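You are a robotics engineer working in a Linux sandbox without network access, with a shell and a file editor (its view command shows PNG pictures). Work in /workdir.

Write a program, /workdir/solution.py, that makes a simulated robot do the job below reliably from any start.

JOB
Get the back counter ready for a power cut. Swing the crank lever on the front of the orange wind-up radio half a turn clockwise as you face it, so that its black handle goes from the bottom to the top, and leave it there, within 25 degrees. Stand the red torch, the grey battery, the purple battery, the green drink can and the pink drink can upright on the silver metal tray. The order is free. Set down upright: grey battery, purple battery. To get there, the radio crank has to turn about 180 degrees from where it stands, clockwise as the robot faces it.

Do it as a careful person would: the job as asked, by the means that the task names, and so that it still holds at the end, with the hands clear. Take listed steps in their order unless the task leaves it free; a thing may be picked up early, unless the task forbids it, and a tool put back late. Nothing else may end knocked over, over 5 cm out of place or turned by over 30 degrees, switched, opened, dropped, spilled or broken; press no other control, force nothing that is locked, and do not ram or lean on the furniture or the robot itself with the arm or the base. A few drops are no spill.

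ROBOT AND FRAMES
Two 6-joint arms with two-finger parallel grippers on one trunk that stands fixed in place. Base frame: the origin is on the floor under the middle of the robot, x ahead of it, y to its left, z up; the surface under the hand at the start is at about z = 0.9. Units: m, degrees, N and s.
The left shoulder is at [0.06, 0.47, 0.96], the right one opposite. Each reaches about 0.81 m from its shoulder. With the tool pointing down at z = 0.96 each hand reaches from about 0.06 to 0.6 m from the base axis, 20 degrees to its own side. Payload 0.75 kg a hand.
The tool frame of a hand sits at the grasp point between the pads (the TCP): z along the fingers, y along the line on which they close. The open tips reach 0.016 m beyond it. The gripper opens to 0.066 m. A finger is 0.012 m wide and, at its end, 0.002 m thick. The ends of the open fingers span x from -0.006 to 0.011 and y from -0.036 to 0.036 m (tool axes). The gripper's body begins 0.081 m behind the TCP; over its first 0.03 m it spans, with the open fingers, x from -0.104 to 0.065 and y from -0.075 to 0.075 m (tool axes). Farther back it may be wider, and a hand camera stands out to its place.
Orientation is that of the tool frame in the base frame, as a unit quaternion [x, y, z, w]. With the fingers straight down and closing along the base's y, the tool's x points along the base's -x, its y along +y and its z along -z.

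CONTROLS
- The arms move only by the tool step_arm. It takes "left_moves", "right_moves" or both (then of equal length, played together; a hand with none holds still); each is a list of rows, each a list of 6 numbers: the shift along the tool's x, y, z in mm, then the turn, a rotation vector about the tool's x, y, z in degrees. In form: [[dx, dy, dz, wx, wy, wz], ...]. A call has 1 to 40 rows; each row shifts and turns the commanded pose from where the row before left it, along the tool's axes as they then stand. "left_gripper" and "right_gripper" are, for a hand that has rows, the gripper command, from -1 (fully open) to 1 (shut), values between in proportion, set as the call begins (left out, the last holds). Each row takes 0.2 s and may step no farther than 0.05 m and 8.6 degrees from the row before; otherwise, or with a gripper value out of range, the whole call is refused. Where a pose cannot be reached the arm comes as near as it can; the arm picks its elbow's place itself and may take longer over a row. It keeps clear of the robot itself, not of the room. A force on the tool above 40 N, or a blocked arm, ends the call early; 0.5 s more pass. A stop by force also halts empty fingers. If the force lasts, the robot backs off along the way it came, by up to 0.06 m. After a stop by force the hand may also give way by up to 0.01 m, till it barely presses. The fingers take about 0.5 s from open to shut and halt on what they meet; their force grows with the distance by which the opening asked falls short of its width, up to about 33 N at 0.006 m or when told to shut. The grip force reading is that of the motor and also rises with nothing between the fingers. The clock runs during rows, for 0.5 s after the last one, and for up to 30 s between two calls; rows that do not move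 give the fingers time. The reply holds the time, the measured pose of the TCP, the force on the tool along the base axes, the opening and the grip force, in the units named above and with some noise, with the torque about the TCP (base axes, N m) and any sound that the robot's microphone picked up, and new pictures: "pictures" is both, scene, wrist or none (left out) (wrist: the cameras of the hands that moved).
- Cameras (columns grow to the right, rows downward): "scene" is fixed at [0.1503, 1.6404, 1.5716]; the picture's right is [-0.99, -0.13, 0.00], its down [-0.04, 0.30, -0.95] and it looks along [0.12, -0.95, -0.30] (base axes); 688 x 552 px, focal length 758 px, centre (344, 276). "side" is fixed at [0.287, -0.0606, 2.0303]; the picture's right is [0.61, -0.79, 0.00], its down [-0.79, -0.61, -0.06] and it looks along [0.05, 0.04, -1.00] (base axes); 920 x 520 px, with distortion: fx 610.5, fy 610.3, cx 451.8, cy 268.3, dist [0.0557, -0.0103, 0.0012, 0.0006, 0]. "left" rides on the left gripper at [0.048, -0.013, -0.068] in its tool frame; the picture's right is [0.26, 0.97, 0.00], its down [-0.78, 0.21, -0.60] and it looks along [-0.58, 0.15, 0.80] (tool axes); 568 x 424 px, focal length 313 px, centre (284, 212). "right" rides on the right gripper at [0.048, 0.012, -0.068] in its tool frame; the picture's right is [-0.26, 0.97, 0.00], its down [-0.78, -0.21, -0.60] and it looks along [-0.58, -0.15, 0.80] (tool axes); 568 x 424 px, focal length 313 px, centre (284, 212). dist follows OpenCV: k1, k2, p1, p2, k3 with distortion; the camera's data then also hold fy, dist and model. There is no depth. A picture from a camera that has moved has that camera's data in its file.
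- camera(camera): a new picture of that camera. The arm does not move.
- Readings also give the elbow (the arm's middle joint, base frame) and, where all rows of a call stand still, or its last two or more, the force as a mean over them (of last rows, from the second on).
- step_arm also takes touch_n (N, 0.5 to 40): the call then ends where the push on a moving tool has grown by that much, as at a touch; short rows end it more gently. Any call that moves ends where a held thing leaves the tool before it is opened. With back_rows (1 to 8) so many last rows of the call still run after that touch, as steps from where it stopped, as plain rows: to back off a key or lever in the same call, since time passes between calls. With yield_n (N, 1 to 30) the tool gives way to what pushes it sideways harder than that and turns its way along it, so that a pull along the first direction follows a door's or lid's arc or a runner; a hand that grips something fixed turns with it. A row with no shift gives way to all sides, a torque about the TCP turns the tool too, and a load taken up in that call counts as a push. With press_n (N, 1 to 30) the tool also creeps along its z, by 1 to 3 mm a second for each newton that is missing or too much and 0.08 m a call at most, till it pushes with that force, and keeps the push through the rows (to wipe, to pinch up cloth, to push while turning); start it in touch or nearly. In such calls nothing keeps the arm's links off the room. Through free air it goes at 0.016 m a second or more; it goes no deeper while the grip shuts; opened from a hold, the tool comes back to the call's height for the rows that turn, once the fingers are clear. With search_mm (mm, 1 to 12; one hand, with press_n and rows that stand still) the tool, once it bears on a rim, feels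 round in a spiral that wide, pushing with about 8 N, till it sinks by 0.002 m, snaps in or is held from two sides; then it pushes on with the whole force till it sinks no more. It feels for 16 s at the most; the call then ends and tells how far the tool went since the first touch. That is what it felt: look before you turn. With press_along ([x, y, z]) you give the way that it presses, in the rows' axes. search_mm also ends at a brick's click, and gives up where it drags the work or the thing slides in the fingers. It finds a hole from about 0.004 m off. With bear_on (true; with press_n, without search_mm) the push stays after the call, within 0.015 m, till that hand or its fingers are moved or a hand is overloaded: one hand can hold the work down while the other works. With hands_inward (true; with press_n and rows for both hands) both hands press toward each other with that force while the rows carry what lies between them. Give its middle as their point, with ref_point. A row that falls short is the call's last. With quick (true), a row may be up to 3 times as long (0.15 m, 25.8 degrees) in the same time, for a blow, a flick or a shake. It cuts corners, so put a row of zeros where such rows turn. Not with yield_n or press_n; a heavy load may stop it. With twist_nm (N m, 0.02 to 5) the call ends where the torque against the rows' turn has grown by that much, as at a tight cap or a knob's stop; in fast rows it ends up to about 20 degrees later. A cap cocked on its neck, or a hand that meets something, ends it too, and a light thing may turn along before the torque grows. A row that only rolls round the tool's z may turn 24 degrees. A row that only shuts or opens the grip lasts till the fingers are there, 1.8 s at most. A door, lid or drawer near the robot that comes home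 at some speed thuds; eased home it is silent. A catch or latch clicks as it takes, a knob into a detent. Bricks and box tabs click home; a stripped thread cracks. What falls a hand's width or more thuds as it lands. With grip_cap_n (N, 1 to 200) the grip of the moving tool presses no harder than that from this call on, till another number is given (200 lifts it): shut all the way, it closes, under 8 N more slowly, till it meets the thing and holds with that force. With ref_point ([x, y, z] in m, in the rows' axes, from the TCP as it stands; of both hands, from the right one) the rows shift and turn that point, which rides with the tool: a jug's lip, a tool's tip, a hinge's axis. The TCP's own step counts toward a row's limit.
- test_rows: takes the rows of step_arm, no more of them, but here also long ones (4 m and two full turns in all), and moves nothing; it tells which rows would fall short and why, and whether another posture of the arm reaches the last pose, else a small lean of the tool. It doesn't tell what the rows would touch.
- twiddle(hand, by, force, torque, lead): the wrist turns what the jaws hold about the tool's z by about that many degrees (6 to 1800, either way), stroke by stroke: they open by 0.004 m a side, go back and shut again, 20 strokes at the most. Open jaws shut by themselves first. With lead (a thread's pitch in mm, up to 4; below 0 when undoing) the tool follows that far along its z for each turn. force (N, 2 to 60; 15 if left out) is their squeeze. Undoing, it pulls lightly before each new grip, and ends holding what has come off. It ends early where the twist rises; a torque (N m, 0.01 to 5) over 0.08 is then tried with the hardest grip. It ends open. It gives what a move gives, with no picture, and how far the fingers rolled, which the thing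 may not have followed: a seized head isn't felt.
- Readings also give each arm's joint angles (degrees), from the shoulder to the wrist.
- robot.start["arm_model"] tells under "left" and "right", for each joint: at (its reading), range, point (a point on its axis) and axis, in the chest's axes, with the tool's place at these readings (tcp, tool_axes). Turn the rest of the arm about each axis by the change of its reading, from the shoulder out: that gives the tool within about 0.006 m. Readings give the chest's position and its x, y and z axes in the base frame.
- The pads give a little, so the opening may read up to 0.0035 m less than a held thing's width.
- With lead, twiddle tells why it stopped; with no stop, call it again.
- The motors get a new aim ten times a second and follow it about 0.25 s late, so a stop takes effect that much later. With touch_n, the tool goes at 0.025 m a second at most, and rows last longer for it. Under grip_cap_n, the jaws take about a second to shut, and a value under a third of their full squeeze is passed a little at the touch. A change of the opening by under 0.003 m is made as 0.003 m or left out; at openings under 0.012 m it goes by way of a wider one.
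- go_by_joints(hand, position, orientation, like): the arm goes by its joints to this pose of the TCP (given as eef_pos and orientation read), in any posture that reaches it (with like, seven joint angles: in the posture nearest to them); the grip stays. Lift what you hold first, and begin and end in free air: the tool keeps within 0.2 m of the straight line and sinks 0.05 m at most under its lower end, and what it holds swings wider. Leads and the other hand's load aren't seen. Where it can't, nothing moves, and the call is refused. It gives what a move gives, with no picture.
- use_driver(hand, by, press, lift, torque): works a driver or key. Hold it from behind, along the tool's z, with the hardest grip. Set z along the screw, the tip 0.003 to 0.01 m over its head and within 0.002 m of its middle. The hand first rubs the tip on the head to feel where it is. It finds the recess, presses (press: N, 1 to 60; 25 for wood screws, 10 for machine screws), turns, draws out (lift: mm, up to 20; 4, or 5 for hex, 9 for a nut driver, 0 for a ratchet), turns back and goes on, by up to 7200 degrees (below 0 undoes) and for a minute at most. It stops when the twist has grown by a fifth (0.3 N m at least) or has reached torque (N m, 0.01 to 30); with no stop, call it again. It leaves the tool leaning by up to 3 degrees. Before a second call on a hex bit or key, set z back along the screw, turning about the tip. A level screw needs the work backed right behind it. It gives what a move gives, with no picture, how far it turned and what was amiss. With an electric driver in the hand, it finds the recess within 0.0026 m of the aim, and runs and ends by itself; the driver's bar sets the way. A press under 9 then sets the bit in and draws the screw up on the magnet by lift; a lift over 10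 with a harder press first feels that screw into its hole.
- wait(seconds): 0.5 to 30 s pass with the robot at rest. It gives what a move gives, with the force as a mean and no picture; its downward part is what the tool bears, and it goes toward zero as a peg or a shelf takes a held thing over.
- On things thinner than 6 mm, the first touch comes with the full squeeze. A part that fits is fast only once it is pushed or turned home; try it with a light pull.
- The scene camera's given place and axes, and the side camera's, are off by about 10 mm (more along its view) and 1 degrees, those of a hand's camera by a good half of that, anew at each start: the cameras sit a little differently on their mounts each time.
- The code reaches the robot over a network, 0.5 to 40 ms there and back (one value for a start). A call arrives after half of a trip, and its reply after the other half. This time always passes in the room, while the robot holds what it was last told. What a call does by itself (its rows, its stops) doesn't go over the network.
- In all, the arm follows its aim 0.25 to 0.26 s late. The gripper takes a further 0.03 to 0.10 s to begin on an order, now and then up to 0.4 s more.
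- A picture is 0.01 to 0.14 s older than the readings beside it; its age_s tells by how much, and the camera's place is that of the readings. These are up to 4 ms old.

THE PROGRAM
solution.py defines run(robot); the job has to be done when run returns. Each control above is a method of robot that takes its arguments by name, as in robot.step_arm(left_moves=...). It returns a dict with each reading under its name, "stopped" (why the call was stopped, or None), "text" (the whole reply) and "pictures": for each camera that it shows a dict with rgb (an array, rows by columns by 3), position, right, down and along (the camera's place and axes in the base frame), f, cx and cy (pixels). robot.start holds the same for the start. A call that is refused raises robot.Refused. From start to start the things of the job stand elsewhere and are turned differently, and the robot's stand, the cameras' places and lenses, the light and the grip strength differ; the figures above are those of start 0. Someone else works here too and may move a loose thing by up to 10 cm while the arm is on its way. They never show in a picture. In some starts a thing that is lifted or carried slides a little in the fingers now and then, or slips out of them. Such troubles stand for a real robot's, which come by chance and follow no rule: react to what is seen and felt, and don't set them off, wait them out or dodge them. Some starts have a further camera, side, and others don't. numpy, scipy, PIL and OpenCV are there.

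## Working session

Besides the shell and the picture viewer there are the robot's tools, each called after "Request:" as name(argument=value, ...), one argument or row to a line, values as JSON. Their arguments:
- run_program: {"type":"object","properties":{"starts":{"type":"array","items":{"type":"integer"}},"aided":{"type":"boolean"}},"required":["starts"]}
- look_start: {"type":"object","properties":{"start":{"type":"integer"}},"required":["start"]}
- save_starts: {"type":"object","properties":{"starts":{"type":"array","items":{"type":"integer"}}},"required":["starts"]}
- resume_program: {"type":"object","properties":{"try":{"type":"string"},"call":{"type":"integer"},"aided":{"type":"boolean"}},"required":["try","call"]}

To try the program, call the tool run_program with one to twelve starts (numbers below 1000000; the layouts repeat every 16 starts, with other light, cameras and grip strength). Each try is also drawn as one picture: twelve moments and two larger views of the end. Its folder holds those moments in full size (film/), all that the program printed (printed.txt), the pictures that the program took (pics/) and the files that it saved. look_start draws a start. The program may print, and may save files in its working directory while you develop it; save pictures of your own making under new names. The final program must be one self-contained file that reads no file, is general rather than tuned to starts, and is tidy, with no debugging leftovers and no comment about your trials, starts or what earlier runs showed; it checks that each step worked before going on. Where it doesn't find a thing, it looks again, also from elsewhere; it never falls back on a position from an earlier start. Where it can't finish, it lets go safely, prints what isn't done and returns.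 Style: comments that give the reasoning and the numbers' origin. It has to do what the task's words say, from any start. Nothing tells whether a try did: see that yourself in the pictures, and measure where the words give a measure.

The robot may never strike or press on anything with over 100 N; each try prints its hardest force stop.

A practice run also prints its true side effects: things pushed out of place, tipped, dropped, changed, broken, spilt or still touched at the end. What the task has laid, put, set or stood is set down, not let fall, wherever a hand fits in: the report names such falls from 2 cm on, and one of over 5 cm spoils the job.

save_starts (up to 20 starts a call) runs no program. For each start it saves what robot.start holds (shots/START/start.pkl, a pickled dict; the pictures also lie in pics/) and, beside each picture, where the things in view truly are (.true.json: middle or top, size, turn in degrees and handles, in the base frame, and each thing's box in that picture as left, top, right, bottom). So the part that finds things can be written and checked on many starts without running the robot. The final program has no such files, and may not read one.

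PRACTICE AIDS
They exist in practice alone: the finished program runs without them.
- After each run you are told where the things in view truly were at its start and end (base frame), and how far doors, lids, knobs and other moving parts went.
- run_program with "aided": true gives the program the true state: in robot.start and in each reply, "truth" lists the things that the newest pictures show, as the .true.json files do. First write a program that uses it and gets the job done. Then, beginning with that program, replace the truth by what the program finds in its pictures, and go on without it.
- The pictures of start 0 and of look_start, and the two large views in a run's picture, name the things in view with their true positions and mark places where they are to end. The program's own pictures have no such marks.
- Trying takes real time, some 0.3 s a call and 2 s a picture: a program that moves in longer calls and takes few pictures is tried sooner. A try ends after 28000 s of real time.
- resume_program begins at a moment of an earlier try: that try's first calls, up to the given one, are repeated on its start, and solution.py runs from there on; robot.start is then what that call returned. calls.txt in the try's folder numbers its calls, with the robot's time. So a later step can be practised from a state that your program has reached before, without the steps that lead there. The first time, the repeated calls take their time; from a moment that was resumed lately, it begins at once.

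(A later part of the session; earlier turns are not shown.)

```bash
cd /workdir && for f in src/7*.py src/8*.py; do echo "#### $f"; cat $f; done
```

```text
#### src/70_plan.py

# ---------------------------------------------------------------- order, grasps and spots

# How far from its foot a thing is held, its width there, the opening on the way in and its weight.
# Upright, each is held above its middle, so it hangs straight, and far enough below its top to stay
# in the pads if it slides a little. Lying, it is held close to its middle, so it doesn't swing.
Grip = namedtuple("Grip", "height width opening weight")
GRIPS = {CAN: Grip(0.095, 0.058, OPEN, 3.0), TORCH: Grip(0.135, 0.053, OPEN, 1.0), CELL: Grip(0.04, 0.033, 0.054, 1.2)}
LYING_GRIPS = {CAN: GRIPS[CAN]._replace(height=0.08), TORCH: GRIPS[TORCH]._replace(height=0.072, width=0.033),
               CELL: GRIPS[CELL]._replace(height=0.036)}
LEANS = np.array([25, 35, 45, 55, 62])[:, None, None]       # angles between the fingers and a thing's axis
SWINGS = np.arange(-45, 46, 15)                             # azimuths of the hand, from straight out
KNOB_OPENING = 0.052
KNOB_HOLD = 0.004       # the handle is held this far beyond the TCP, which spares that much reach
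CARRY_HEIGHT = 0.035    # clears the tray's rim of 0.018 though the thing slides a little in the pads
TRAY_FLOOR = np.array([0.18, 0.12])     # half the length and width inside the rim
CRANK = "crank"
Step = namedtuple("Step", "name hand take put")


def grip_for(thing):
    return (LYING_GRIPS if lies(thing.axis) else GRIPS)[thing.solid]


def above(grasp, top):
    """Straight over a grasp, with the fingertips a centimetre higher than the thing's top."""
    return shifted(grasp, UP * (top + 0.026 - grasp[..., 2:3]))


def lookout(grasp, top, lying):
    """Drawn back from `above` till most of the thing is in sight. The camera sees no more steeply
    down than the fingers point, so a tall thing and a big lean need more room."""
    axes = tool_axes(grasp)
    if lying:
        return shifted(above(grasp, top), 0.03 * axes[..., 0] * [1, 1, 0] - 0.05 * axes[..., 2])
    back = np.clip(1.1 * (top - TOP) * np.tan(np.radians(grasp[..., 4:5])) - 0.1, 0.045, 0.1)
    return shifted(above(grasp, top), 0.005 * UP - back * unit(axes[..., 2] * [1, 1, 0]))


def stages(grasps, top, lying):
    return [grasps, above(grasps, top), lookout(grasps, top, lying)]


def hold_point(foot, axis, grip):
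    """Where the TCP goes. On a lying thing it stays a little high, so the tips clear the counter."""
    point = foot + axis * grip.height
    return at_height(point, max(point[2], TOP + 0.022))


def upright_grasps(hand, places, grip):
    points = at_height(places, TOP + grip.height)[:, None]
    return make_poses(points, heading(points - SHOULDER[hand]) + SWINGS, LEANS)


def lying_grasps(hand, thing, leans):
    """What the upright grasps become when the thing lies, with the hand more or less above it."""
    solid, axis, leans = thing.solid, thing.axis, np.radians(leans)[..., None]
    point = hold_point(middle_of(solid, thing.place, axis) - axis * solid.height / 2, axis, grip_for(thing))
    aside, spin = unit(np.cross(UP, axis)), np.radians(np.tile(np.arange(-30, 31, 10), 2))[:, None]
    toward = np.cos(spin) * np.cross(aside, axis) + np.sin(spin) * aside
    x, z = -np.cos(leans) * toward - np.sin(leans) * axis, np.sin(leans) * toward - np.cos(leans) * axis
    # A hand that points back toward the robot is given as leaning backward, not as turned round.
    bearing = heading(point - SHOULDER[hand])
    outward = np.where(abs(wrapped(heading(z) - bearing)) > 90, -1, 1)
    poses = make_poses(point, bearing + wrapped(heading(outward[..., None] * z) - bearing),
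                       outward * np.degrees(np.arccos(-z[..., 2])))
    poses[..., 5] = heading((x[..., None] * tool_axes(poses)).sum(-2)) % 360 - np.repeat([0, 360], len(spin) // 2)
    return poses


def tried(poses, failed):
    """The cost of being close to grasps that have failed."""
    return sum(0.4 * np.exp(-(((poses - pose)[..., 3:] / 12) ** 2).sum(-1)) for pose in failed)


class Ways:
    """Poses that a hand could use, each with the stages that lead to it, and what they cost."""

    def __init__(self, hand, stages, width, fixed, extra):
        self.poses, self.known = stages[0], {}
        self.sweep = Sweep(hand, np.array(stages), hand_balls(hand, width))
        self.base = extra + risk(self.sweep.spare.min(0)) + sum(map(self.near, fixed))

    def near(self, obstacle):
        if obstacle not in self.known:
            self.known[obstacle] = risk(self.sweep.gap(obstacle).min(0))
        return self.known[obstacle]

    def cost(self, obstacles):
        return self.base + sum(map(self.near, obstacles))


class Carry:
    """The ways for one hand to stand one thing on the tray. The hand leans there by the angle at
    which it took hold of the thing's axis, so the thing comes down upright."""

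    def __init__(self, scene, thing, hand):
        self.thing, self.hand = thing, hand
        solid, grip, lying, fixed = thing.solid, grip_for(thing), lies(thing.axis), scene.fixtures()
        awkward = 0.03 * (SWINGS / 45) ** 2 + 0.03 * ((LEANS - 42) / 20) ** 2
        takes = lying_grasps(hand, thing, LEANS) if lying else upright_grasps(hand, thing.place[None], grip)
        self.take = Ways(hand, stages(takes, thing.top(), lying), grip.opening, fixed,
                         tried(takes, scene.failed[thing.name]) + (0 if lying else awkward))
        local = np.mgrid[-0.125:0.126:0.03125, -0.066:0.067:0.033].reshape(2, -1).T
        self.spots = scene.from_tray(local)
        rim = risk(TRAY_FLOOR - abs(local) - solid.radius - 0.008).sum(1)
        way, puts = thing.place - self.spots, upright_grasps(hand, self.spots, grip)
        arrival = shifted(puts, (0.06 * unit(way) + CARRY_HEIGHT * UP)[:, None])
        self.put = Ways(hand, [*stages(puts, TOP + solid.height, False), arrival], grip.opening, fixed,
                        awkward + (rim + 0.3 * np.linalg.norm(way, axis=1))[:, None])
        self.room, self.axis, self.known = solid.radius + 0.012, UP, {}

    def crowding(self, other):
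        """For each spot, the cost of another thing that stands close to it or in the way to it."""
        if other not in self.known:
            start, ends = (to_polar(self.hand, make_poses(x, 0, 0)) for x in (self.thing.place, self.spots))
            way = from_polar(self.hand, start + np.linspace(0.15, 0.8, 9)[:, None, None] * (ends - start))
            self.known[other] = (risk(level_gap(other, *self.spots.T[:2]) - self.room)
                                 + 0.25 * ramp(level_gap(other, way[..., 0], way[..., 1]).min(0), 0.07, 0.02))
        return self.known[other]

    def choices(self, others):
        """(cost, step, what is there afterwards) for the best few spots."""
        take, put = self.take.cost(others)[:, 0], self.put.cost(others)
        total = take.min(1)[:, None] + put.min(2) + sum(map(self.crowding, others))
        for spot in np.argsort(total.min(0))[:20]:
            k = total[:, spot].argmin()
            step = Step(self.thing.name, self.hand, self.take.poses[k, 0, take[k].argmin()],
                        self.put.poses[k, spot, put[k, spot].argmin()])
            yield total[k, spot], step, Thing(self.thing.name, self.spots[spot], 0.01, self.axis).prism()


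class Fetch(Carry):
    """A thing that lies far out, with its top away from the robot, can't be taken from that end.
    It is first brought, as it lies, close to a shoulder, where the hand can point backward too."""

    def __init__(self, scene, thing, hand):
        self.thing, self.hand = thing, hand
        grip, fixed = grip_for(thing), scene.fixtures()
        takes = lying_grasps(hand, thing, np.array([75, 100, 115, 125, 135, 142])[:, None, None]).reshape(-1, 1, 1, 6)
        takes = takes[np.argsort(-arm_shape(hand, takes)[2].ravel())[:30]]
        self.take = Ways(hand, stages(takes, thing.top(), True), grip.opening, fixed, tried(takes, scene.failed[thing.name]))
        polar = np.mgrid[0.3:0.43:0.04, -10:61:7].reshape(2, -1).T * [1, INWARD[hand]]
        self.spots = from_polar(hand, np.c_[polar, np.full(len(polar), TOP), np.zeros((len(polar), 3))])[:, :3]
        puts = make_poses(at_height(self.spots, takes[0, 0, 0, 2])[:, None], polar[:, 1:] + SWINGS[1::2], takes[..., 4], takes[..., 5])
        self.room, self.axis, self.known = thing.solid.height / 2 + 0.03, thing.axis, {}
        tray = prism(scene.tray, TRAY_FLOOR + 0.015, yaw=scene.tray[2])
        tight = risk(self.spots[:, 0] - scene.edge() - 0.09) + risk(level_gap(tray, *self.spots.T[:2]) - self.room + 0.02)
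        self.put = Ways(hand, stages(puts, thing.top(), True), grip.opening, fixed,
                        (tight + 0.3 * np.linalg.norm(thing.place - self.spots, axis=1))[:, None])


def crank_poses(handle, angle, azimuth, lean, skew):
    """Poses at the handle. It doesn't spin on its lever, so the hand has to roll along with it or
    it would roll out of the pads. With no skew, a pad faces the way that the handle goes."""
    poses, lever = make_poses(handle, azimuth, lean), angle + skew
    x, y, _ = np.moveaxis((crank_arm(lever)[..., None] * tool_axes(poses)).sum(-2), -1, 0)
    poses[..., 5] = lever + wrapped(np.degrees(np.arctan2(y, x)) - lever)
    return backed(poses, KNOB_HOLD)


def crank_lookout(pose):
    """Drawn back from the handle and upright, where the camera sees it with the radio's panels."""
    return backed(make_poses(pose[..., :3], pose[..., 3], np.minimum(pose[..., 4], 58)), 0.075)


class Stroke:
    """How one hand turns the crank through a part of its half turn.

    Far out, the shoulder's friction alone reads as 30 N, close to the force that stops the arm. So
    the shoulder stays where it is as far as it can, and the wrist swings the hand."""

    def __init__(self, scene, hand, start, end):
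        self.hand, self.angles, self.failed = hand, np.linspace(start, end, 5), scene.failed[CRANK]
        self.handles = scene.pivot + handle_offset(self.angles[:, None])
        # Wherever the tray's rim truly runs, the camera under the hand should stay above it.
        self.fixed = [*scene.fixtures(crank=False), prism(scene.pivot - [0.31, 0, 0], (0.2, 0.3), top=TOP + 0.014)]
        things = list(scene.prisms().values())
        seeds = [[INWARD[hand] * azimuth, 60, skew] * 2 for azimuth in (5, 30) for skew in (0, -180)]
        _, self.row = max((maximise(lambda rows: -self.ways(rows).cost(things), seed, [10, 7, 15] * 2, 12, 64)
                           for seed in seeds), key=lambda result: result[0])

    def poses(self, rows, handle, angle):
        """Poses for rows that hold azimuth, lean and skew at the stroke's start and at its end."""
        share = np.clip((angle - self.angles[0]) / (self.angles[-1] - self.angles[0]), -0.3, 1.2)
        return crank_poses(handle, angle, *(rows[..., k] + share * (rows[..., k + 3] - rows[..., k]) for k in range(3)))

    def pose(self, handle, angle):
        return self.poses(self.row, handle, angle)

    def ways(self, rows):
        poses = self.poses(rows, self.handles, self.angles[:, None])
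        axes, (elbow, wrist, _) = tool_axes(poses), arm_shape(self.hand, poses)
        stretch = np.linalg.norm(wrist - SHOULDER[self.hand], axis=-1).max(0)
        shoulder, lift = (abs(np.diff(joint[..., 2], axis=0)).sum(0) for joint in (elbow, wrist))
        slant = abs(axes[..., 0, 1]).max(0)     # of the pads against the handle's axis
        twist = abs((axes[1:, ..., 2] * axes[:-1, ..., 0]).sum(-1)).sum(0)      # of the pads on the handle
        skews = (rows[:, [2, 5]] + 90) % 180 - 90
        awkward = (0.5 * (stretch / 0.58) ** 60 + 8 * shoulder + lift + 0.1 * (slant / 0.35) ** 4 + 0.1 * twist ** 2
                   + 0.025 * ((skews / 30) ** 2).sum(1) + 0.04 * ((rows[:, 5] - rows[:, 2]) / 15) ** 2)
        return Ways(self.hand, [*poses, *backed(poses[[0, -1]], 0.05), crank_lookout(poses[0])], 0.032, self.fixed,
                    awkward + tried(poses[0], self.failed))


def strokes(scene, hand):
    """What is left of the half turn, in strokes short enough for the handle to stay in the pads."""
    ends = np.linspace(scene.angle, 180, 2 + int(abs(180 - scene.angle) / 52))
    return (Stroke(scene, hand, start, end) for start, end in zip(ends, ends[1:]))


class Swing:
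    """What it costs one hand to turn the crank to the top."""

    def __init__(self, scene, hand):
        self.hand, self.ways = hand, [stroke.ways(stroke.row[None]) for stroke in strokes(scene, hand)]

    def choices(self, others):
        yield sum(ways.cost(others)[0] for ways in self.ways), Step(CRANK, self.hand, None, None), None


def options_for(scene, name):
    """The hands' ways to do a step, without those that are far worse than the best."""
    for kind in [Swing] if name == CRANK else [Carry, Fetch] if lies(scene.things[name].axis) else [Carry]:
        both = [Swing(scene, hand) if kind is Swing else kind(scene, scene.things[name], hand) for hand in HANDS]
        alone = [next(option.choices([]))[0] for option in both]
        if min(alone) < 2.5:
            break
    return [option for option, cost in zip(both, alone) if cost < min(alone) + 0.5]


def plan(scene, todo, firsts):
    """The cheapest order of the open steps that begins with one of `firsts`, with a hand, a grasp and
    a spot for each: a beam search that keeps the best few beginnings for each set of finished steps."""
    options = {name: options_for(scene, name) for name in todo}
    beam = [(0.0, [], scene.prisms())]
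    for _ in todo:
        grown = {}
        for cost, steps, stands in beam:
            done = {step.name for step in steps}
            for name in [name for name in todo if name not in done] if done else firsts:
                others = {other: stand for other, stand in stands.items() if other != name}
                for option in options[name]:
                    for extra, step, stand in option.choices(list(others.values())):
                        after = {**others, name: stand} if stand else others
                        grown.setdefault(frozenset(done | {name}), []).append((cost + extra, steps + [step], after))
        beam = []
        for group in grown.values():
            group.sort(key=lambda entry: entry[0])
            distinct = {frozenset(entry[2].values()): entry for entry in reversed(group)}
            beam += sorted(distinct.values(), key=lambda entry: entry[0])[:15]
    return beam[0][:2]
#### src/80_arm.py

# ---------------------------------------------------------------- one arm

# The shoulder and the elbow trail their command by a set angle whichever way they turn, and the
# shoulder also droops. Far out, that is 0.03 m between going up and going down. A little less than
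# the measured friction is made up for, so that nothing overshoots. The droop is learnt as it goes.
FRICTION, USUAL_DROOP = np.radians([0.8, 0.32]), np.radians([0.5, 0.0])


class Setback(Exception):
    """A step didn't work out; the job looks again and plans anew."""


class Arm:
    """One arm.

    pose:     where its tool is meant to be.
    command:  what the robot was last told, as (point, axes); rows are relative to that.
    """

    def __init__(self, robot, hand):
        self.robot, self.hand, self.bias = robot, hand, Bias(hand)
        self.read(robot.start)
        self.command, self.slack, self.droop, self.weight = (self.tcp, self.axes), USUAL_DROOP, USUAL_DROOP, 0.0
        self.pose = make_poses(self.tcp, heading(-self.axes[:, 0]), 0)

    def read(self, reply):
        self.tcp = np.array(reply[self.hand + "_eef_pos"])
        self.axes = Rotation.from_quat(reply[self.hand + "_orientation"]).as_matrix()
        self.width, self.picture = reply[self.hand + "_width"], reply["pictures"].get(self.hand)
        self.force, self.reply = np.array(reply[self.hand + "_ft_force"]), reply
        self.pushing = None     # the arm's length and the force, while it is told to push

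    def play(self, frames, rest=2, **options):
        """Command (point, axes) frames in turn, then stand still. Gives why it stopped, if it did."""
        rows, commands = [], [self.command]
        for point, axes in [*frames, *[frames[-1] if frames else self.command] * rest]:
            start, start_axes = commands[-1]
            spin = turn_vector(start_axes.T @ axes)
            count = 1 + int(max(np.linalg.norm(point - start) / 0.045, np.degrees(np.linalg.norm(spin)) / 8))
            for k in range(count):
                rows.append((np.r_[1000 * (point - start) @ commands[-1][1], np.degrees(spin)] / count).tolist())
                commands.append((start + (point - start) * (k + 1) / count, start_axes @ turn(spin * (k + 1) / count)))
        for k in range(0, len(rows), 40):
            try:
                self.read(self.robot.step_arm(**{self.hand + "_moves": rows[k:k + 40]}, **options))
            except self.robot.Refused as why:
                return f"a move was refused: {why}"
            self.command = commands[min(k + 40, len(rows))]
            stopped = self.reply["stopped"] or self.hand + " hand out of reach" in self.reply["text"] and "out of reach"
            if stopped:
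                self.reset()
                return stopped
        return None

    def reset(self):
        """After a stop, or a pose out of reach, the robot changes its command without telling just
        how. Sending the arm to where it is makes the command known again."""
        self.command, self.slack = (self.tcp, self.axes), self.droop
        try:
            self.read(self.robot.go_by_joints(hand=self.hand, position=self.tcp.tolist(),
                                              orientation=self.reply[self.hand + "_orientation"],
                                              like=self.reply[self.hand + "_joint angles"]))
        except self.robot.Refused as why:
            print(f"The {self.hand} arm's command may be a little off: {why}")

    def follow(self, poses, speed=0.15, **options):
        """Go through poses at about a speed in m/s, easing in and out."""
        poses = np.vstack([self.pose, poses])
        legs = np.diff(poses, axis=0)
        rows = np.maximum(np.linalg.norm(legs[:, :3], axis=1) / (0.2 * speed), abs(legs[:, 3:]).sum(1) / (40 * speed))
        marks = np.r_[0, np.cumsum(rows + 1e-6)]
        pace = np.r_[0, np.cumsum(np.sin(np.linspace(0.25, np.pi - 0.25, 1 + int(1.3 * marks[-1]))) ** 0.5)]
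        poses = np.array([np.interp(marks[-1] * pace / pace[-1], marks, column) for column in poses.T]).T
        frames = []
        for pose, change in zip(poses[1:], np.diff(elbow_for(self.hand, backed(poses, WRIST_TO_TCP)[:, :3])[1], axis=0)):
            self.slack = np.clip(self.slack + 5 * change, -FRICTION, FRICTION)      # crosses over as a joint turns back
            frames.append(braced(self.hand, pose, self.weight * UP, self.slack - self.droop))
        stopped = self.play(frames, **options)
        self.pose = poses[-1]
        if stopped:
            miss = np.linalg.norm(poses[:, :3] - self.tcp, axis=1) + 0.1 * np.linalg.norm(tool_axes(poses) - self.axes, axis=(1, 2))
            self.pose = np.r_[self.tcp, poses[miss.argmin(), 3:]]
            raise Setback(stopped)

    def learn_droop(self):
        """After a move through free air: take in a part of how far the hand has ended too low."""
        sunk = (self.pose[2] - self.tcp[2]) / level_distance(self.tcp, SHOULDER[self.hand])
        self.droop = np.clip(self.droop + [0.25 * sunk, 0], 0, np.radians(2))

    def relax(self):
        """Stop pushing: be told to be where the hand is."""
        self.pose, self.slack = np.r_[self.tcp, self.pose[3:]], np.zeros(2)
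        self.play([(self.tcp + self.droop[0] * level_distance(self.tcp, SHOULDER[self.hand]) * UP, self.axes)])

    def shift(self, shift, speed=0.06, **options):
        self.follow(shifted(self.pose, shift), speed, **options)

    def rise(self, height):
        """Straight up till the readings show a height."""
        for _ in range(4):
            if self.tcp[2] < height - 0.004:
                self.shift((height - self.tcp[2]) * UP, 0.05, rest=1)

    def settle(self, point, tolerance):
        """Friction leaves the tool some millimetres off its aim, so the aim is moved by what is
        missing, till that is within a tolerance: ahead, to the side and up."""
        side = unit(self.axes[:, 1] * [1, 1, 0])
        frame = np.array([np.cross(side, UP), side, UP])
        for _ in range(7):
            missing = frame @ (point - self.tcp)
            if (abs(missing) <= tolerance).all():
                return
            self.shift(np.clip(0.8 * missing * (abs(missing) > 0.5 * np.array(tolerance)), -0.01, 0.01) @ frame, rest=1)

    def squared(self, pose, axis):
        """The pose, rolled so that the fingers truly close at right angles to an axis."""
        axes = tool_axes(pose)
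        x, y, _ = axis @ turn(self.bias.tilt(pose[:3], axes)[0]) @ axes
        return pose + [0, 0, 0, 0, 0, np.clip(np.degrees(np.arctan(y / x)), -15, 15)]

    def fingers(self, opening, rest=4, **options):
        self.play([], rest, **{self.hand + "_gripper": 1 - 2 * opening / OPEN}, **options)

    def look(self):
        self.picture = None
        for _ in range(3):
            self.play([], 1, pictures="wrist")
            if self.picture:
                return View(self.picture, (self.tcp, self.axes), self.width, self.bias)
        raise Setback(f"the {self.hand} camera gives no picture")

    def push(self, pose, force, **options):
        """Make for a pose against a force, which is built up by 6 N a row.

        Along its own length a stretched arm is stiff, some 20 N a millimetre. So the wrist is sent
        that way only so far that the whole reading stays under the 40 N that stop the arm; what is
        left over, the hand makes up by swinging."""
        def length_at(point, axes):
            return np.linalg.norm(point - WRIST_TO_TCP * axes[:, 2] - SHOULDER[self.hand])

        last_length, last_force = self.pushing or (length_at(*self.command), np.zeros(3))
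        line = unit(arm_shape(self.hand, pose)[1] - SHOULDER[self.hand])
        wanted, *nudged = (length_at(pose[:3], tool_axes(pose + nudge)) for nudge in np.eye(6)[[0, 3, 4]])
        softness = (UPPER_ARM ** 2 - wanted ** 2 / 4) / 210
        along, room = line @ (force - last_force - self.force), 28 - 0.6 * np.linalg.norm(force)
        length = np.clip(wanted, last_length - softness * (along + room), last_length - softness * (along - room))
        slope = np.array(nudged) - wanted
        pose = pose + np.r_[0, 0, 0, np.clip(slope * (length - wanted) / (slope @ slope + 0.0005 ** 2), -5, 5), 0]
        self.pose = shifted(pose, (length - length_at(pose[:3], tool_axes(pose))) * line)
        forces = np.linspace(last_force, force, 2 + int(np.linalg.norm(force - last_force) / 6))[1:]
        if not self.play([braced(self.hand, self.pose, force, -self.droop) for force in forces], 1, **options):
            self.pushing = length, force
```

```bash
cd /workdir && cat src/9*.py; cat exp/lay.py; cat dev/hook.py
```

```text
# ---------------------------------------------------------------- the job

GRIP_FORCE = 20         # holds a full can well and doesn't dent it
KNOB_FORCE = 9          # the pads have to twist on the crank's handle; a hard grip triples the effort
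SURVEY_HEIGHT = 1.27    # as high as the wrist can still look down from
SAFE_HEIGHT = 1.09      # the fingertips clear the torch, which is the tallest thing
ATTEMPTS = 6            # setbacks after which a step is given up


def perch(hand, bearing):
    """High and drawn in, out of the other arm's way, with the camera toward a bearing."""
    return from_polar(hand, [0.2, bearing, SURVEY_HEIGHT, 0, 12, 0])


def viewpoint(hand, point, back, height, lean):
    """So far short of a point, or as near to that as the arm gets without stretching."""
    span, wrist = point - SHOULDER[hand], -WRIST_TO_TCP * tool_axes(np.array([0, 0, 0, 0, lean, 0]))[:, 2]
    farthest = np.sqrt(0.575 ** 2 - (height + wrist[2] - SHOULDER[hand][2]) ** 2) - wrist[0]
    return from_polar(hand, [np.clip(np.hypot(*span[:2]) - back, 0.19, farthest), heading(span), height, 0, lean, 0])


class Load:
    """A thing in the fingers, in the tool's frame."""

    def __init__(self, arm, thing, grasp, middle, axis):
        self.thing, self.grip, self.grasp = thing, grip_for(thing), grasp
        self.middle, self.axis = (middle - grasp[:3]) @ arm.axes, axis @ arm.axes
        self.floor = arm.tcp[2] - self.depth(arm.axes)      # the counter's height as this hand reads it

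    def depth(self, axes):
        """How far under the TCP its lowest point is."""
        solid = self.thing.solid
        return middle_of(solid, self.middle, axes @ self.axis)[2] - TOP - axes[2] @ self.middle

    def balls(self):
        solid = self.thing.solid
        along = np.linspace(-0.5, 0.5, 5)[:, None] * (solid.height - solid.radius)
        return np.c_[self.middle + along * self.axis, np.full(5, solid.radius)]

    def held(self, arm):
        return arm.width > 0.6 * self.grip.width

    def where(self, arm):
        """The thing as it is if it is let go now."""
        axis = arm.axes @ self.axis
        return Thing(self.thing.name, at_height(arm.tcp + arm.axes @ self.middle, TOP), 0.008, axis if lies(axis) else UP)


class Job:
    def __init__(self, robot):
        self.arms = {hand: Arm(robot, hand) for hand in HANDS}
        self.scene, self.setbacks = Scene(), Counter()
        self.push = 2.0     # what the crank takes, as far as is known

    # ---- getting about and looking

    def travel(self, arm, goal):
        arm.follow(find_route(arm.hand, arm.pose, goal, hand_balls(arm.hand, arm.width), self.scene.obstacles()))
        arm.learn_droop()

    def park(self, arm):
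        goal = perch(arm.hand, heading(at_height(self.scene.tray, TOP) - SHOULDER[arm.hand]))
        if np.linalg.norm(goal[:3] - arm.pose[:3]) > 0.03:
            self.travel(arm, goal)

    def other(self, hand):
        return self.arms[HANDS[hand == HANDS[0]]]

    def choose(self, hand):
        """The arm that is to work, with the other one out of its way."""
        self.park(self.other(hand))
        return self.arms[hand]

    def look_from(self, hand, pose):
        arm = self.choose(hand)
        self.travel(arm, pose)
        return arm.look()

    def withdraw(self, arm):
        """After a setback: open, draw back a little and go straight up, above all that stands."""
        for attempt in range(3):
            try:
                if arm.tcp[2] < SAFE_HEIGHT - 0.01:
                    arm.weight = 0.0
                    arm.fingers(OPEN)
                    if arm.tcp[0] > self.scene.pivot[0] - 0.11 or attempt:
                        arm.follow(shifted(backed(arm.pose, 0.04), 0.015 * UP), 0.05)
                    arm.rise(SAFE_HEIGHT)
                return
            except Setback as why:
                print("While drawing back:", why)

    def sweep_views(self, arm, bearings):
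        """Pictures from high up, where nothing can be hit, the first from where the hand is."""
        shots = [(arm.picture, (arm.tcp, arm.axes))]
        if arm.pose[4] == 0:
            arm.follow(arm.pose + [0, 0, 0.05, 0, 10, 0], rest=0)
        for bearing in bearings:
            ends = to_polar(arm.hand, np.array([arm.pose, perch(arm.hand, INWARD[arm.hand] * bearing)]))
            arm.follow(from_polar(arm.hand, np.linspace(*ends, 9)), pictures="wrist")
            shots.append((arm.picture, (arm.tcp, arm.axes)))
        quality, mount = fit_mount(arm.hand, [picture for picture, _ in shots], shots[-1][1])
        if quality > 0.3:
            arm.bias.mount = mount
        return [View(picture, pose, OPEN, arm.bias) for picture, pose in shots]

    def survey(self):
        """Find the radio, the tray and the things; from other bearings if the first don't show them."""
        scene, views = self.scene, []
        for bearings in ((50, 25, 0), (60, 37, 12)):
            left, right = (self.sweep_views(arm, bearings) for arm in self.arms.values())
            views += left + right
            radios = [RadioSighting(view) for view in left[:2] + right[:2]]
            radio = max(radios, key=lambda sighting: sighting.score)
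            if radio.score < 0.42:
                continue
            scene.pivot, scene.pivot_error, scene.angle = radio.place, radio.error, radio.angle
            for sighting in radios:
                if sighting.score > 0.5 and level_distance(sighting.place, radio.place) < 0.06:
                    sighting.view.bias.learn(sighting.view, sighting.tilt)
            scene.see_things([view.align() for view in views])
            score, tray = fit_box([view.align() for view in views], "tray")
            if score > 0.5:
                scene.tray = tray
                for name in ("basket", "cash box"):
                    score, pose = fit_box(views, name)
                    if score > 0.2:
                        scene.boxes[name] = pose
                return self.view_tray(first=True)
        raise Setback("the radio or the tray isn't in sight")

    def view_tray(self, first=False):
        """Both hands look at the tray from close above; their errors partly cancel. Later looks
        are hindered by what stands on it, so they only count if it has clearly been moved."""
        scene = self.scene
        views = [self.look_from(hand, viewpoint(hand, at_height(scene.tray, TOP), 0.12, 1.18, 8)) for hand in HANDS]
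        seen = scene.see_things(views)
        pose, moved = scene.find_tray(views)
        if first or moved:
            scene.tray = pose
        return seen

    def viewpoints(self, name):
        """Where to look for a thing: round its last place first, then over the whole counter."""
        if name in self.scene.things:
            place = self.scene.things[name].place
            for hand in sorted(HANDS, key=lambda hand: level_distance(place, SHOULDER[hand])):
                yield hand, viewpoint(hand, place, 0.12, 1.13, 20)
                yield hand, viewpoint(hand, place, 0.05, 1.18, 0)
        for hand in HANDS:
            for radius, bearing in ((0.22, 55), (0.4, 45), (0.4, 20), (0.22, 20), (0.22, -20), (0.4, -10)):
                yield hand, from_polar(hand, [radius, INWARD[hand] * bearing, 1.18, 0, 10, 0])

    def look_for(self, name):
        for hand, pose in self.viewpoints(name):
            if name in self.scene.see_things([self.look_from(hand, pose)]):
                return
        self.setbacks[name] += ATTEMPTS // 2 - 1        # a second search is all that is worth it
        raise Setback(f"the {name} is nowhere in sight")

    def preview(self, name, hand):
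        """A look from a safe height at what a step is about, and at what stands round it."""
        scene = self.scene
        point, back, lean = (scene.pivot, 0.22, 30) if name == CRANK else (scene.things[name].place, 0.12, 20)
        view = self.look_from(hand, viewpoint(hand, point, back, 1.12, lean))
        seen = scene.see_things([view])
        if not (scene.see_radio(view) if name == CRANK else name in seen):
            raise Setback(f"the {name} doesn't show where it was")

    # ---- the crank

    def swing_crank(self, step):
        """Stroke by stroke, with a close look before and after each."""
        scene, arm = self.scene, self.choose(step.hand)
        arm.fingers(KNOB_OPENING)
        for _ in range(9):
            stroke, believed = next(strokes(scene, arm.hand)), scene.angle
            hold = stroke.pose(stroke.handles[0, 0], believed)
            scene.failed[CRANK].append(hold)        # till it has worked
            sighting = scene.see_radio(self.look_from(arm.hand, crank_lookout(hold)))
            if not sighting:
                raise Setback("the crank isn't in sight")
            if CRANK in self.open_steps() and abs(scene.angle - believed) < 15:
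                self.take_handle(arm, stroke, sighting)
                try:
                    self.wind(arm, stroke)
                finally:
                    self.leave_handle(arm)
            elif CRANK not in self.open_steps():
                return
            scene.failed[CRANK].pop()
        raise Setback("the crank doesn't get to the top")

    def take_handle(self, arm, stroke, sighting):
        """Come in slowly along the fingers. The readings' error changes as the wrist rolls, so the
        handle is sighted once more with the wrist as it will hold it."""
        angle, handle = sighting.angle, sighting.handle
        arm.follow(shifted(backed(stroke.pose(handle, angle), 0.06), 0.008 * UP))
        again = RadioSighting(arm.look(), sighting.place)
        if again.score > 0.35 and np.linalg.norm(again.handle - handle) < 0.02:
            handle = again.handle
        hold = stroke.pose(handle, angle)
        near = backed(hold, 0.035)
        arm.follow(near, 0.06)
        arm.settle(near[:3], [0.003, 0.003, 0.003])
        arm.shift(hold[:3] - arm.tcp, 0.03)
        arm.settle(hold[:3], [0.003, 0.0025, 0.0025])
        arm.fingers(0, 7, grip_cap_n=KNOB_FORCE)
        if not 0.016 < arm.width < 0.032:
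            self.leave_handle(arm)
            raise Setback("the crank's handle isn't in the fingers")

    def leave_handle(self, arm):
        """Stop pushing, open and draw back."""
        arm.relax()
        arm.fingers(KNOB_OPENING)
        arm.follow([shifted(arm.pose, 0.004 * UP), shifted(backed(arm.pose, 0.06), 0.01 * UP)], 0.07)

    def wind(self, arm, stroke):
        """Lead the handle round to the end of a stroke. Each command lies a few degrees ahead of
        it, and beyond that by as much as the arm gives way to the push. That push grows while the
        crank stays behind and drops when it runs ahead. Where the hand strays from the handle's
        circle, the pads are sliding, and it is pushed back."""
        scene, goal = self.scene, stroke.angles[-1]
        handle = arm.tcp + KNOB_HOLD * arm.axes[:, 2]
        centre, way = handle - CRANK_RADIUS * crank_arm(scene.angle), np.sign(goal - scene.angle)
        stalls, astray = 0, 0.0
        while way * (goal - scene.angle) > 2 and stalls < 14:
            before, aim = scene.angle, scene.angle + 8 * way
            arm.push(stroke.pose(handle + CRANK_RADIUS * (crank_arm(aim) - crank_arm(before)), aim),
                     self.push * crank_arm(aim + 90 * way) - np.clip(800 * astray, -6, 6) * crank_arm(aim),
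                     grip_cap_n=max(KNOB_FORCE, 4 + self.push / 2))
            handle = arm.tcp + KNOB_HOLD * arm.axes[:, 2]
            _, y, z = handle - centre
            astray = np.hypot(y, z) - CRANK_RADIUS
            if abs(astray) > 0.013 or arm.width < 0.016:
                raise Setback("the crank's handle slipped out")
            scene.angle = (np.degrees(np.arctan2(y, -z)) + 90) % 360 - 90
            stalls += way * (scene.angle - before) < 2
            # A degree of the crank is 0.9 mm, for which the arm pushes with about 0.3 N.
            self.push = np.clip(self.push + 0.3 * way * (aim - scene.angle), 0, 30)
        self.push = max(self.push - 2, 0)

    # ---- the five things

    def move_thing(self, step):
        """Take a thing to its spot. If it can't be put there, it goes back to where it was."""
        scene, arm = self.scene, self.choose(step.hand)
        arm.fingers(grip_for(scene.things[step.name]).opening)
        scene.failed[step.name].append(step.take)       # till it has worked
        poses = self.hover(arm, scene.things[step.name], step.take)
        load = poses and self.pick(arm, scene.things[step.name], *poses)
        scene.failed[step.name].pop()
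        if not load:
            return
        put = step.put
        if not lies(tool_axes(put) @ load.axis):
            put = arm.squared(put + [0, 0, 0, 0, np.degrees(np.arccos(-load.axis[2])) - put[4], 0], UP)
        try:
            arrived = self.bring(arm, load, put) and not self.tray_has_moved(self.other(arm.hand))
            if not arrived:
                self.bring(arm, load, load.grasp)
            self.set_down(arm, load)
        finally:
            scene.things[step.name] = load.where(arm)
        self.let_go(arm, load)
        if not arrived:
            self.view_tray()
            raise Setback(f"the {step.name} had to be put back")

    def hover(self, arm, thing, take):
        """Sight the thing from close behind and go to straight above it. Gives the aim that brings
        the hand to the grasp, and that grasp; or None if the plan no longer fits how it stands.

        Someone may move it meanwhile, so it is looked at once more from above. Little of it shows
        there; in doubt, the hand goes back for a better look."""
        for _ in range(2):
            view = self.look_from(arm.hand, lookout(take, thing.top(), lies(thing.axis)))
            sighting = self.scene.see_things([view]).get(thing.name)
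            if not sighting:
                raise Setback(f"the {thing.name} doesn't show where it was")
            if level_distance(sighting.place, thing.place) > 0.02 or sighting.axis @ thing.axis < 0.97:
                return None
            axis = self.scene.things[thing.name].axis
            grasp = arm.squared(np.r_[hold_point(sighting.foot, sighting.axis, grip_for(thing)), take[3:]], axis)
            over = above(grasp, thing.top() + sighting.rise)
            arm.follow(over, 0.08)
            arm.settle(over[:3], [0.003, 0.0012, 0.008])
            check = fit_thing(arm.look(), thing.name, sighting.place, axis, 0.004)
            if check.score > min(0.65, 1.6 * check.seen) and level_distance(check.place, sighting.place) < 0.012:
                break
        return shifted(arm.pose, (grasp[2] - over[2]) * UP), grasp

    def pick(self, arm, thing, aim, grasp):
        """Come straight down round the thing and close on it."""
        grip = grip_for(thing)
        arm.follow(aim, 0.04)
        if arm.tcp[2] - grasp[2] > 0.012:
            raise Setback(f"a finger came down on the {thing.name}")
        arm.settle(grasp[:3], [0.004, 0.003, 0.003])
        arm.fingers(0, 7, grip_cap_n=GRIP_FORCE)
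        if abs(arm.width - grip.width + 0.001) > 0.006:
            raise Setback(f"the {thing.name} isn't in the fingers")
        arm.weight = grip.weight
        return Load(arm, thing, grasp, grasp[:3] + thing.axis * (thing.solid.height / 2 - grip.height), thing.axis)

    def bring(self, arm, load, put):
        """Carry the load to over a spot, at a second try if the arm is stopped. Gives whether it is there."""
        for _ in range(2):
            try:
                self.carry(arm, load, put)
                return True
            except Setback as why:
                if not load.held(arm):
                    raise
                print(f"While carrying the {load.thing.name}:", why)
        return False

    def tray_has_moved(self, arm):
        """The idle hand looks on from afar. That is rough, so it raises the alarm only once."""
        moved = not self.setbacks["tray"] and self.scene.find_tray([arm.look()])[1]
        self.setbacks["tray"] += moved
        return moved

    def carry(self, arm, load, put):
        """Slowly, and no higher than the tray's rim asks for, so that a slip does little harm."""
        scene = self.scene
        arm.rise(load.floor + load.depth(arm.axes) + CARRY_HEIGHT)
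        goal = np.r_[put[:2], load.floor + load.depth(tool_axes(put)) + CARRY_HEIGHT, put[3:]]
        balls, obstacles = np.r_[hand_balls(arm.hand, arm.width), load.balls()], scene.obstacles(load.thing.name)
        arm.follow(find_route(arm.hand, np.r_[arm.tcp, arm.pose[3:]], goal, balls, obstacles, scene.edge()), 0.06)
        arm.settle(goal[:3], [0.006, 0.006, 1.0])

    def set_down(self, arm, load):
        """Lower it till the hand no longer follows: then it rests on what is under it. The joints
        can also stick for a step or two, so a halt well above the tray has to last longer."""
        floor = load.floor + load.depth(arm.axes)
        try:
            arm.shift(min(floor + 0.018 - arm.tcp[2], -0.005) * UP, 0.04, rest=1)
            heights = [np.inf] * 4 + [arm.tcp[2]]
            while heights[-3 if arm.tcp[2] < floor + 0.009 else -5] - arm.tcp[2] > 0.003 and arm.tcp[2] > floor - 0.03:
                arm.shift(-0.004 * UP, 0.03, rest=1)
                heights.append(arm.tcp[2])
        except Setback:
            if arm.tcp[2] > floor + 0.012 or not load.held(arm):
                raise

    def let_go(self, arm, load):
        """Open, leave straight up and see that the thing stays as it was put."""
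        thing, put = self.scene.things[load.thing.name], np.r_[arm.tcp, arm.pose[3:]]
        top = thing.top() + arm.tcp[2] - load.depth(arm.axes) - TOP
        arm.weight = 0.0
        arm.fingers(load.grip.opening)
        arm.rise(above(put, top)[2])
        arm.follow(shifted(lookout(put, top, lies(thing.axis)), SAG * UP), 0.08)
        if thing.name not in self.scene.see_things([arm.look()]):
            raise Setback(f"the {thing.name} doesn't show where it was put")

    # ---- the whole

    def open_steps(self):
        return [CRANK] * int(abs(self.scene.angle - 180) > 12) + [name for name in LOOKS if not self.scene.on_tray(name)]

    def attempt(self, name, action, *arguments):
        """Do a part of a step. After a setback the hands get clear and its thing is looked for anew."""
        try:
            action(*arguments)
            return True
        except Setback as why:
            print(f"Setback ({name}):", why)
            self.setbacks[name] += 1
            if name in self.scene.things:
                self.scene.things[name].lost, self.scene.things[name].error = True, 0.03
            for arm in self.arms.values():
                self.withdraw(arm)
            return False

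    def do_step(self, step, todo):
        self.preview(step.name, step.hand)
        if step.name in self.open_steps():
            step = plan(self.scene, todo, [step.name])[1][0]
            (self.swing_crank if step.name == CRANK else self.move_thing)(step)

    def confirm(self):
        """Look at everything again, since a later step may have upset an earlier one."""
        scene, seen = self.scene, self.view_tray()
        for name in LOOKS:
            if scene.on_tray(name) and name not in seen:
                scene.things[name].lost = True
        hand = min(HANDS, key=lambda hand: level_distance(scene.pivot, SHOULDER[hand]))
        self.preview(CRANK, hand)

    def work(self):
        """Step by step till a last look finds nothing left that is worth trying."""
        scene, confirmed = self.scene, False
        for _ in range(40):
            todo = [name for name in self.open_steps() if self.setbacks[name] < ATTEMPTS]
            missing = [name for name in todo if name != CRANK and scene.missing(name)]
            if missing:
                self.attempt(missing[0], self.look_for, missing[0])
            elif todo:
                # A step that keeps failing waits for the others, which may make room for it.
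                fewest = min(self.setbacks[name] // 2 for name in todo)
                step = plan(scene, todo, [name for name in todo if self.setbacks[name] // 2 == fewest])[1][0]
                self.attempt(step.name, self.do_step, step, todo)
                confirmed = False
            elif confirmed or self.setbacks["last look"] > 1:
                break
            else:
                confirmed = self.attempt("last look", self.confirm)


def run(robot):
    job = Job(robot)
    if not any(job.attempt("first look", job.survey) for _ in range(2)):
        print("Nothing is done: the radio and the tray weren't found.")
        return
    job.work()
    for arm in job.arms.values():
        job.attempt("leaving", job.park, arm)
    left = job.open_steps()
    print("Not done: " + ", ".join(left) if left else "Done: the crank is at the top and all five things stand on the tray.")

def _run(robot):
    job=Job(robot); job.survey(); scene=job.scene; rng=np.random.default_rng(int(1000*abs(robot.start['left_eef_pos'][0]*1000))%1000)
    todo=list(LOOKS); laid=0
    while todo:
        step=plan(scene,todo,todo)[1][0]; name=step.name; todo.remove(name)
        try:
            job.preview(name,step.hand); arm=job.choose(step.hand); thing=scene.things[name]
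            arm.fingers(grip_for(thing).opening); poses=job.hover(arm,thing,step.take)
            if not poses: continue
            load=job.pick(arm,scene.things[name],*poses)
            goal=step.put.copy()
            if laid%2: goal[:2]=load.grasp[:2]+0.25*(step.put[:2]-load.grasp[:2])
            job.carry(arm,load,goal); laid+=1
            tip=rng.choice([-1,1])
            change=np.array([0,0,-.012,0,0,45*tip]) if rng.random()<.6 else np.array([0,0,-.012,0,32,0])
            arm.follow(arm.pose+change,.06); arm.weight=0; arm.fingers(OPEN); arm.rise(SAFE_HEIGHT)
            scene.things[name]=load.where(arm); scene.things[name].error=.05; dbg('LAID',name,scene.things[name].place,arm.axes@load.axis)
            place=scene.things[name].place
            for a in ((.12,1.13,20),(.05,1.18,0),(.03,1.09,10)): job.look_from(arm.hand,viewpoint(arm.hand,place,*a))
        except Setback as e:
            for arm in job.arms.values(): job.withdraw(arm)
    for hand in HANDS:
        for radius,bearing in ((.22,55),(.4,45),(.4,20),(.22,20)): job.look_from(hand,from_polar(hand,[radius,INWARD[hand]*bearing,1.18,0,10,0]))

# ================= DEBUG HOOK
import pickle, time, traceback, inspect
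np.set_printoptions(precision=3, suppress=True, linewidth=220)
_LOG=[]; _F=open('trace.txt','w'); _T={}
def dbg(*a): print('[%d]'%len(_LOG),*a,file=_F,flush=True)
def mm(v): return '('+' '.join('%.1f'%(1000*x) for x in np.ravel(v))+')'
class _Rob:
    def __init__(s,r): s.r=r; s.start=r.start; s.Refused=r.Refused; s.keep('start',{},r.start)
    def keep(s,name,kw,rep):
        _LOG.append((name,kw,rep)); _T['last']=rep
        if rep.get('truth'): _T['truth']=rep['truth']
        if rep.get('stopped'): dbg('STOPPED',rep['stopped'][8:110])
        return rep
    def __getattr__(s,name): return lambda **kw: s.keep(name,kw,getattr(s.r,name)(**kw))
_TN={'red torch':'torch','grey battery':'torch battery','purple battery':'torch battery','green can':'drink can','pink can':'drink can'}
def _near(name,p):
    c=[t for t in _T.get('truth',[]) if t['name']==_TN.get(name,name)]
    return min(c,key=lambda t:level_distance(t['centre'],p)) if c else None
def _wrap(cls,name,after=None,before=None):
    f=getattr(cls,name)
    def g(s,*a,**k):
        if before: before(s,*a,**k)
        r=f(s,*a,**k)
        if after: after(s,r,*a,**k)
        return r
    setattr(cls,name,g)
def _play(s,r,*a,**k):
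    L=_T['last']
    who=[f.function for f in inspect.stack(0)[2:10] if f.function not in('g','follow','push','look_from','<listcomp>')][:2]
    dbg('  ',s.hand[0],'/'.join(who[::-1]),'t%.0f'%L['time'],'(%.0f %.0f %.1f)'%tuple(1000*s.tcp),'lag',mm(s.tcp-s.command[0]),'r%.1f'%np.degrees(np.linalg.norm(turn_vector(s.axes@s.command[1].T))),'F','%.0f,%.0f,%.0f'%tuple(L[s.hand+'_ft_force']),'w%.1f g%.0f'%(1000*s.width,L[s.hand+'_finger_force']),*(['ang %.0f'%_T['job'].scene.angle,'push %.0f'%_T['job'].push,s.pose[3:].round(),'q',np.round(L[s.hand+'_joint angles'])[[1,3]]] if 'wind' in who else []))
_wrap(Arm,'play',_play)
_wrap(Arm,'follow',lambda s,r,*a,**k:(_F.seek(_F.tell()-1),print(' off',mm(s.tcp-s.pose[:3]),file=_F)))
def _bias(b): return np.degrees(np.linalg.solve(b.weights,b.evidence)).round(1)
def _st(s,r,views):
    for n,g in r.items():
        t=_near(n,g.place)
        dbg('see',n,'%.2f seen %.2f rng %.2f'%(g.score,g.seen,g.range),'at',mm(s.things[n].place[:2]),*(['err',mm((g.place-t['centre'])[:2]),'tilt',t['tilt']] if t else []),*(['LIES %.0f %.0f'%(heading(g.axis),np.degrees(g.axis[2]))] if lies(g.axis) else ['axis',np.degrees(g.axis[:2]).round(1)]),'bias',_bias(g.view.bias))
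_wrap(Scene,'see_things',_st)
def _sr(r,_,view,*a):
    t=_near('radio crank',r.place)
    dbg('radio','%.2f %.0f'%(r.score,r.angle),mm(r.place),'handle',mm(r.handle),*([t['now'],mm(r.handle-t['handles'][0])] if t else []),'tilt',np.degrees(r.tilt).round(1),'bias',_bias(view.bias))
_wrap(RadioSighting,'__init__',_sr)
_fb=fit_box
def fit_box(views,name,*a):
    q,T=r=_fb(views,name,*a); t=name=='tray' and _near('baking tray',T)
    dbg('box',name,'%.2f'%q,T,*([mm(T[:2]-t['centre'][:2]),'%.1f'%((np.degrees(T[2])-t['yaw']+90)%180-90)] if t else [])); return r
_plan=plan
def plan(scene,todo,*a):
    c,st=r=_plan(scene,todo,*a); dbg('PLAN %.2f'%c,[x.name[:6]+x.hand[0] for x in st],st[0].take,st[0].put); return r
_run=run
def run(robot):
    _wrap(Job,'__init__',lambda s,r,*a:_T.__setitem__('job',s))
    try: _run(_Rob(robot))
    except Exception: dbg(traceback.format_exc()); raise
    finally:
        pickle.dump(_LOG,open('log.pkl','wb')); print('calls',len(_LOG),'time',_T['last']['time'],'cpu %.0f'%time.process_time())
_wrap(Job,'pick',lambda s,r,arm,*a:dbg('picked roll %.1f'%r.grasp[5],'floor',mm(r.floor),'droop %.2f'%np.degrees(arm.droop[0])))
_ft=fit_thing
def fit_thing(view,name,place,axis=UP,trust=None):
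    c=_ft(view,name,place,axis,trust)
    if trust==0.004: dbg('hover check %.2f seen %.2f'%(c.score,c.seen),mm((c.place-place)[:2]))
    return c
_wrap(Job,'set_down',lambda s,r,arm,load:dbg('contact',mm(arm.tcp[2]-load.floor-load.depth(arm.axes))),lambda s,arm,load:dbg('carried at',mm(arm.tcp[2]-load.floor-load.depth(arm.axes))))
def _sb(s,*a): Exception.__init__(s,*a); dbg('SETBACK',*a)
Setback.__init__=_sb
```

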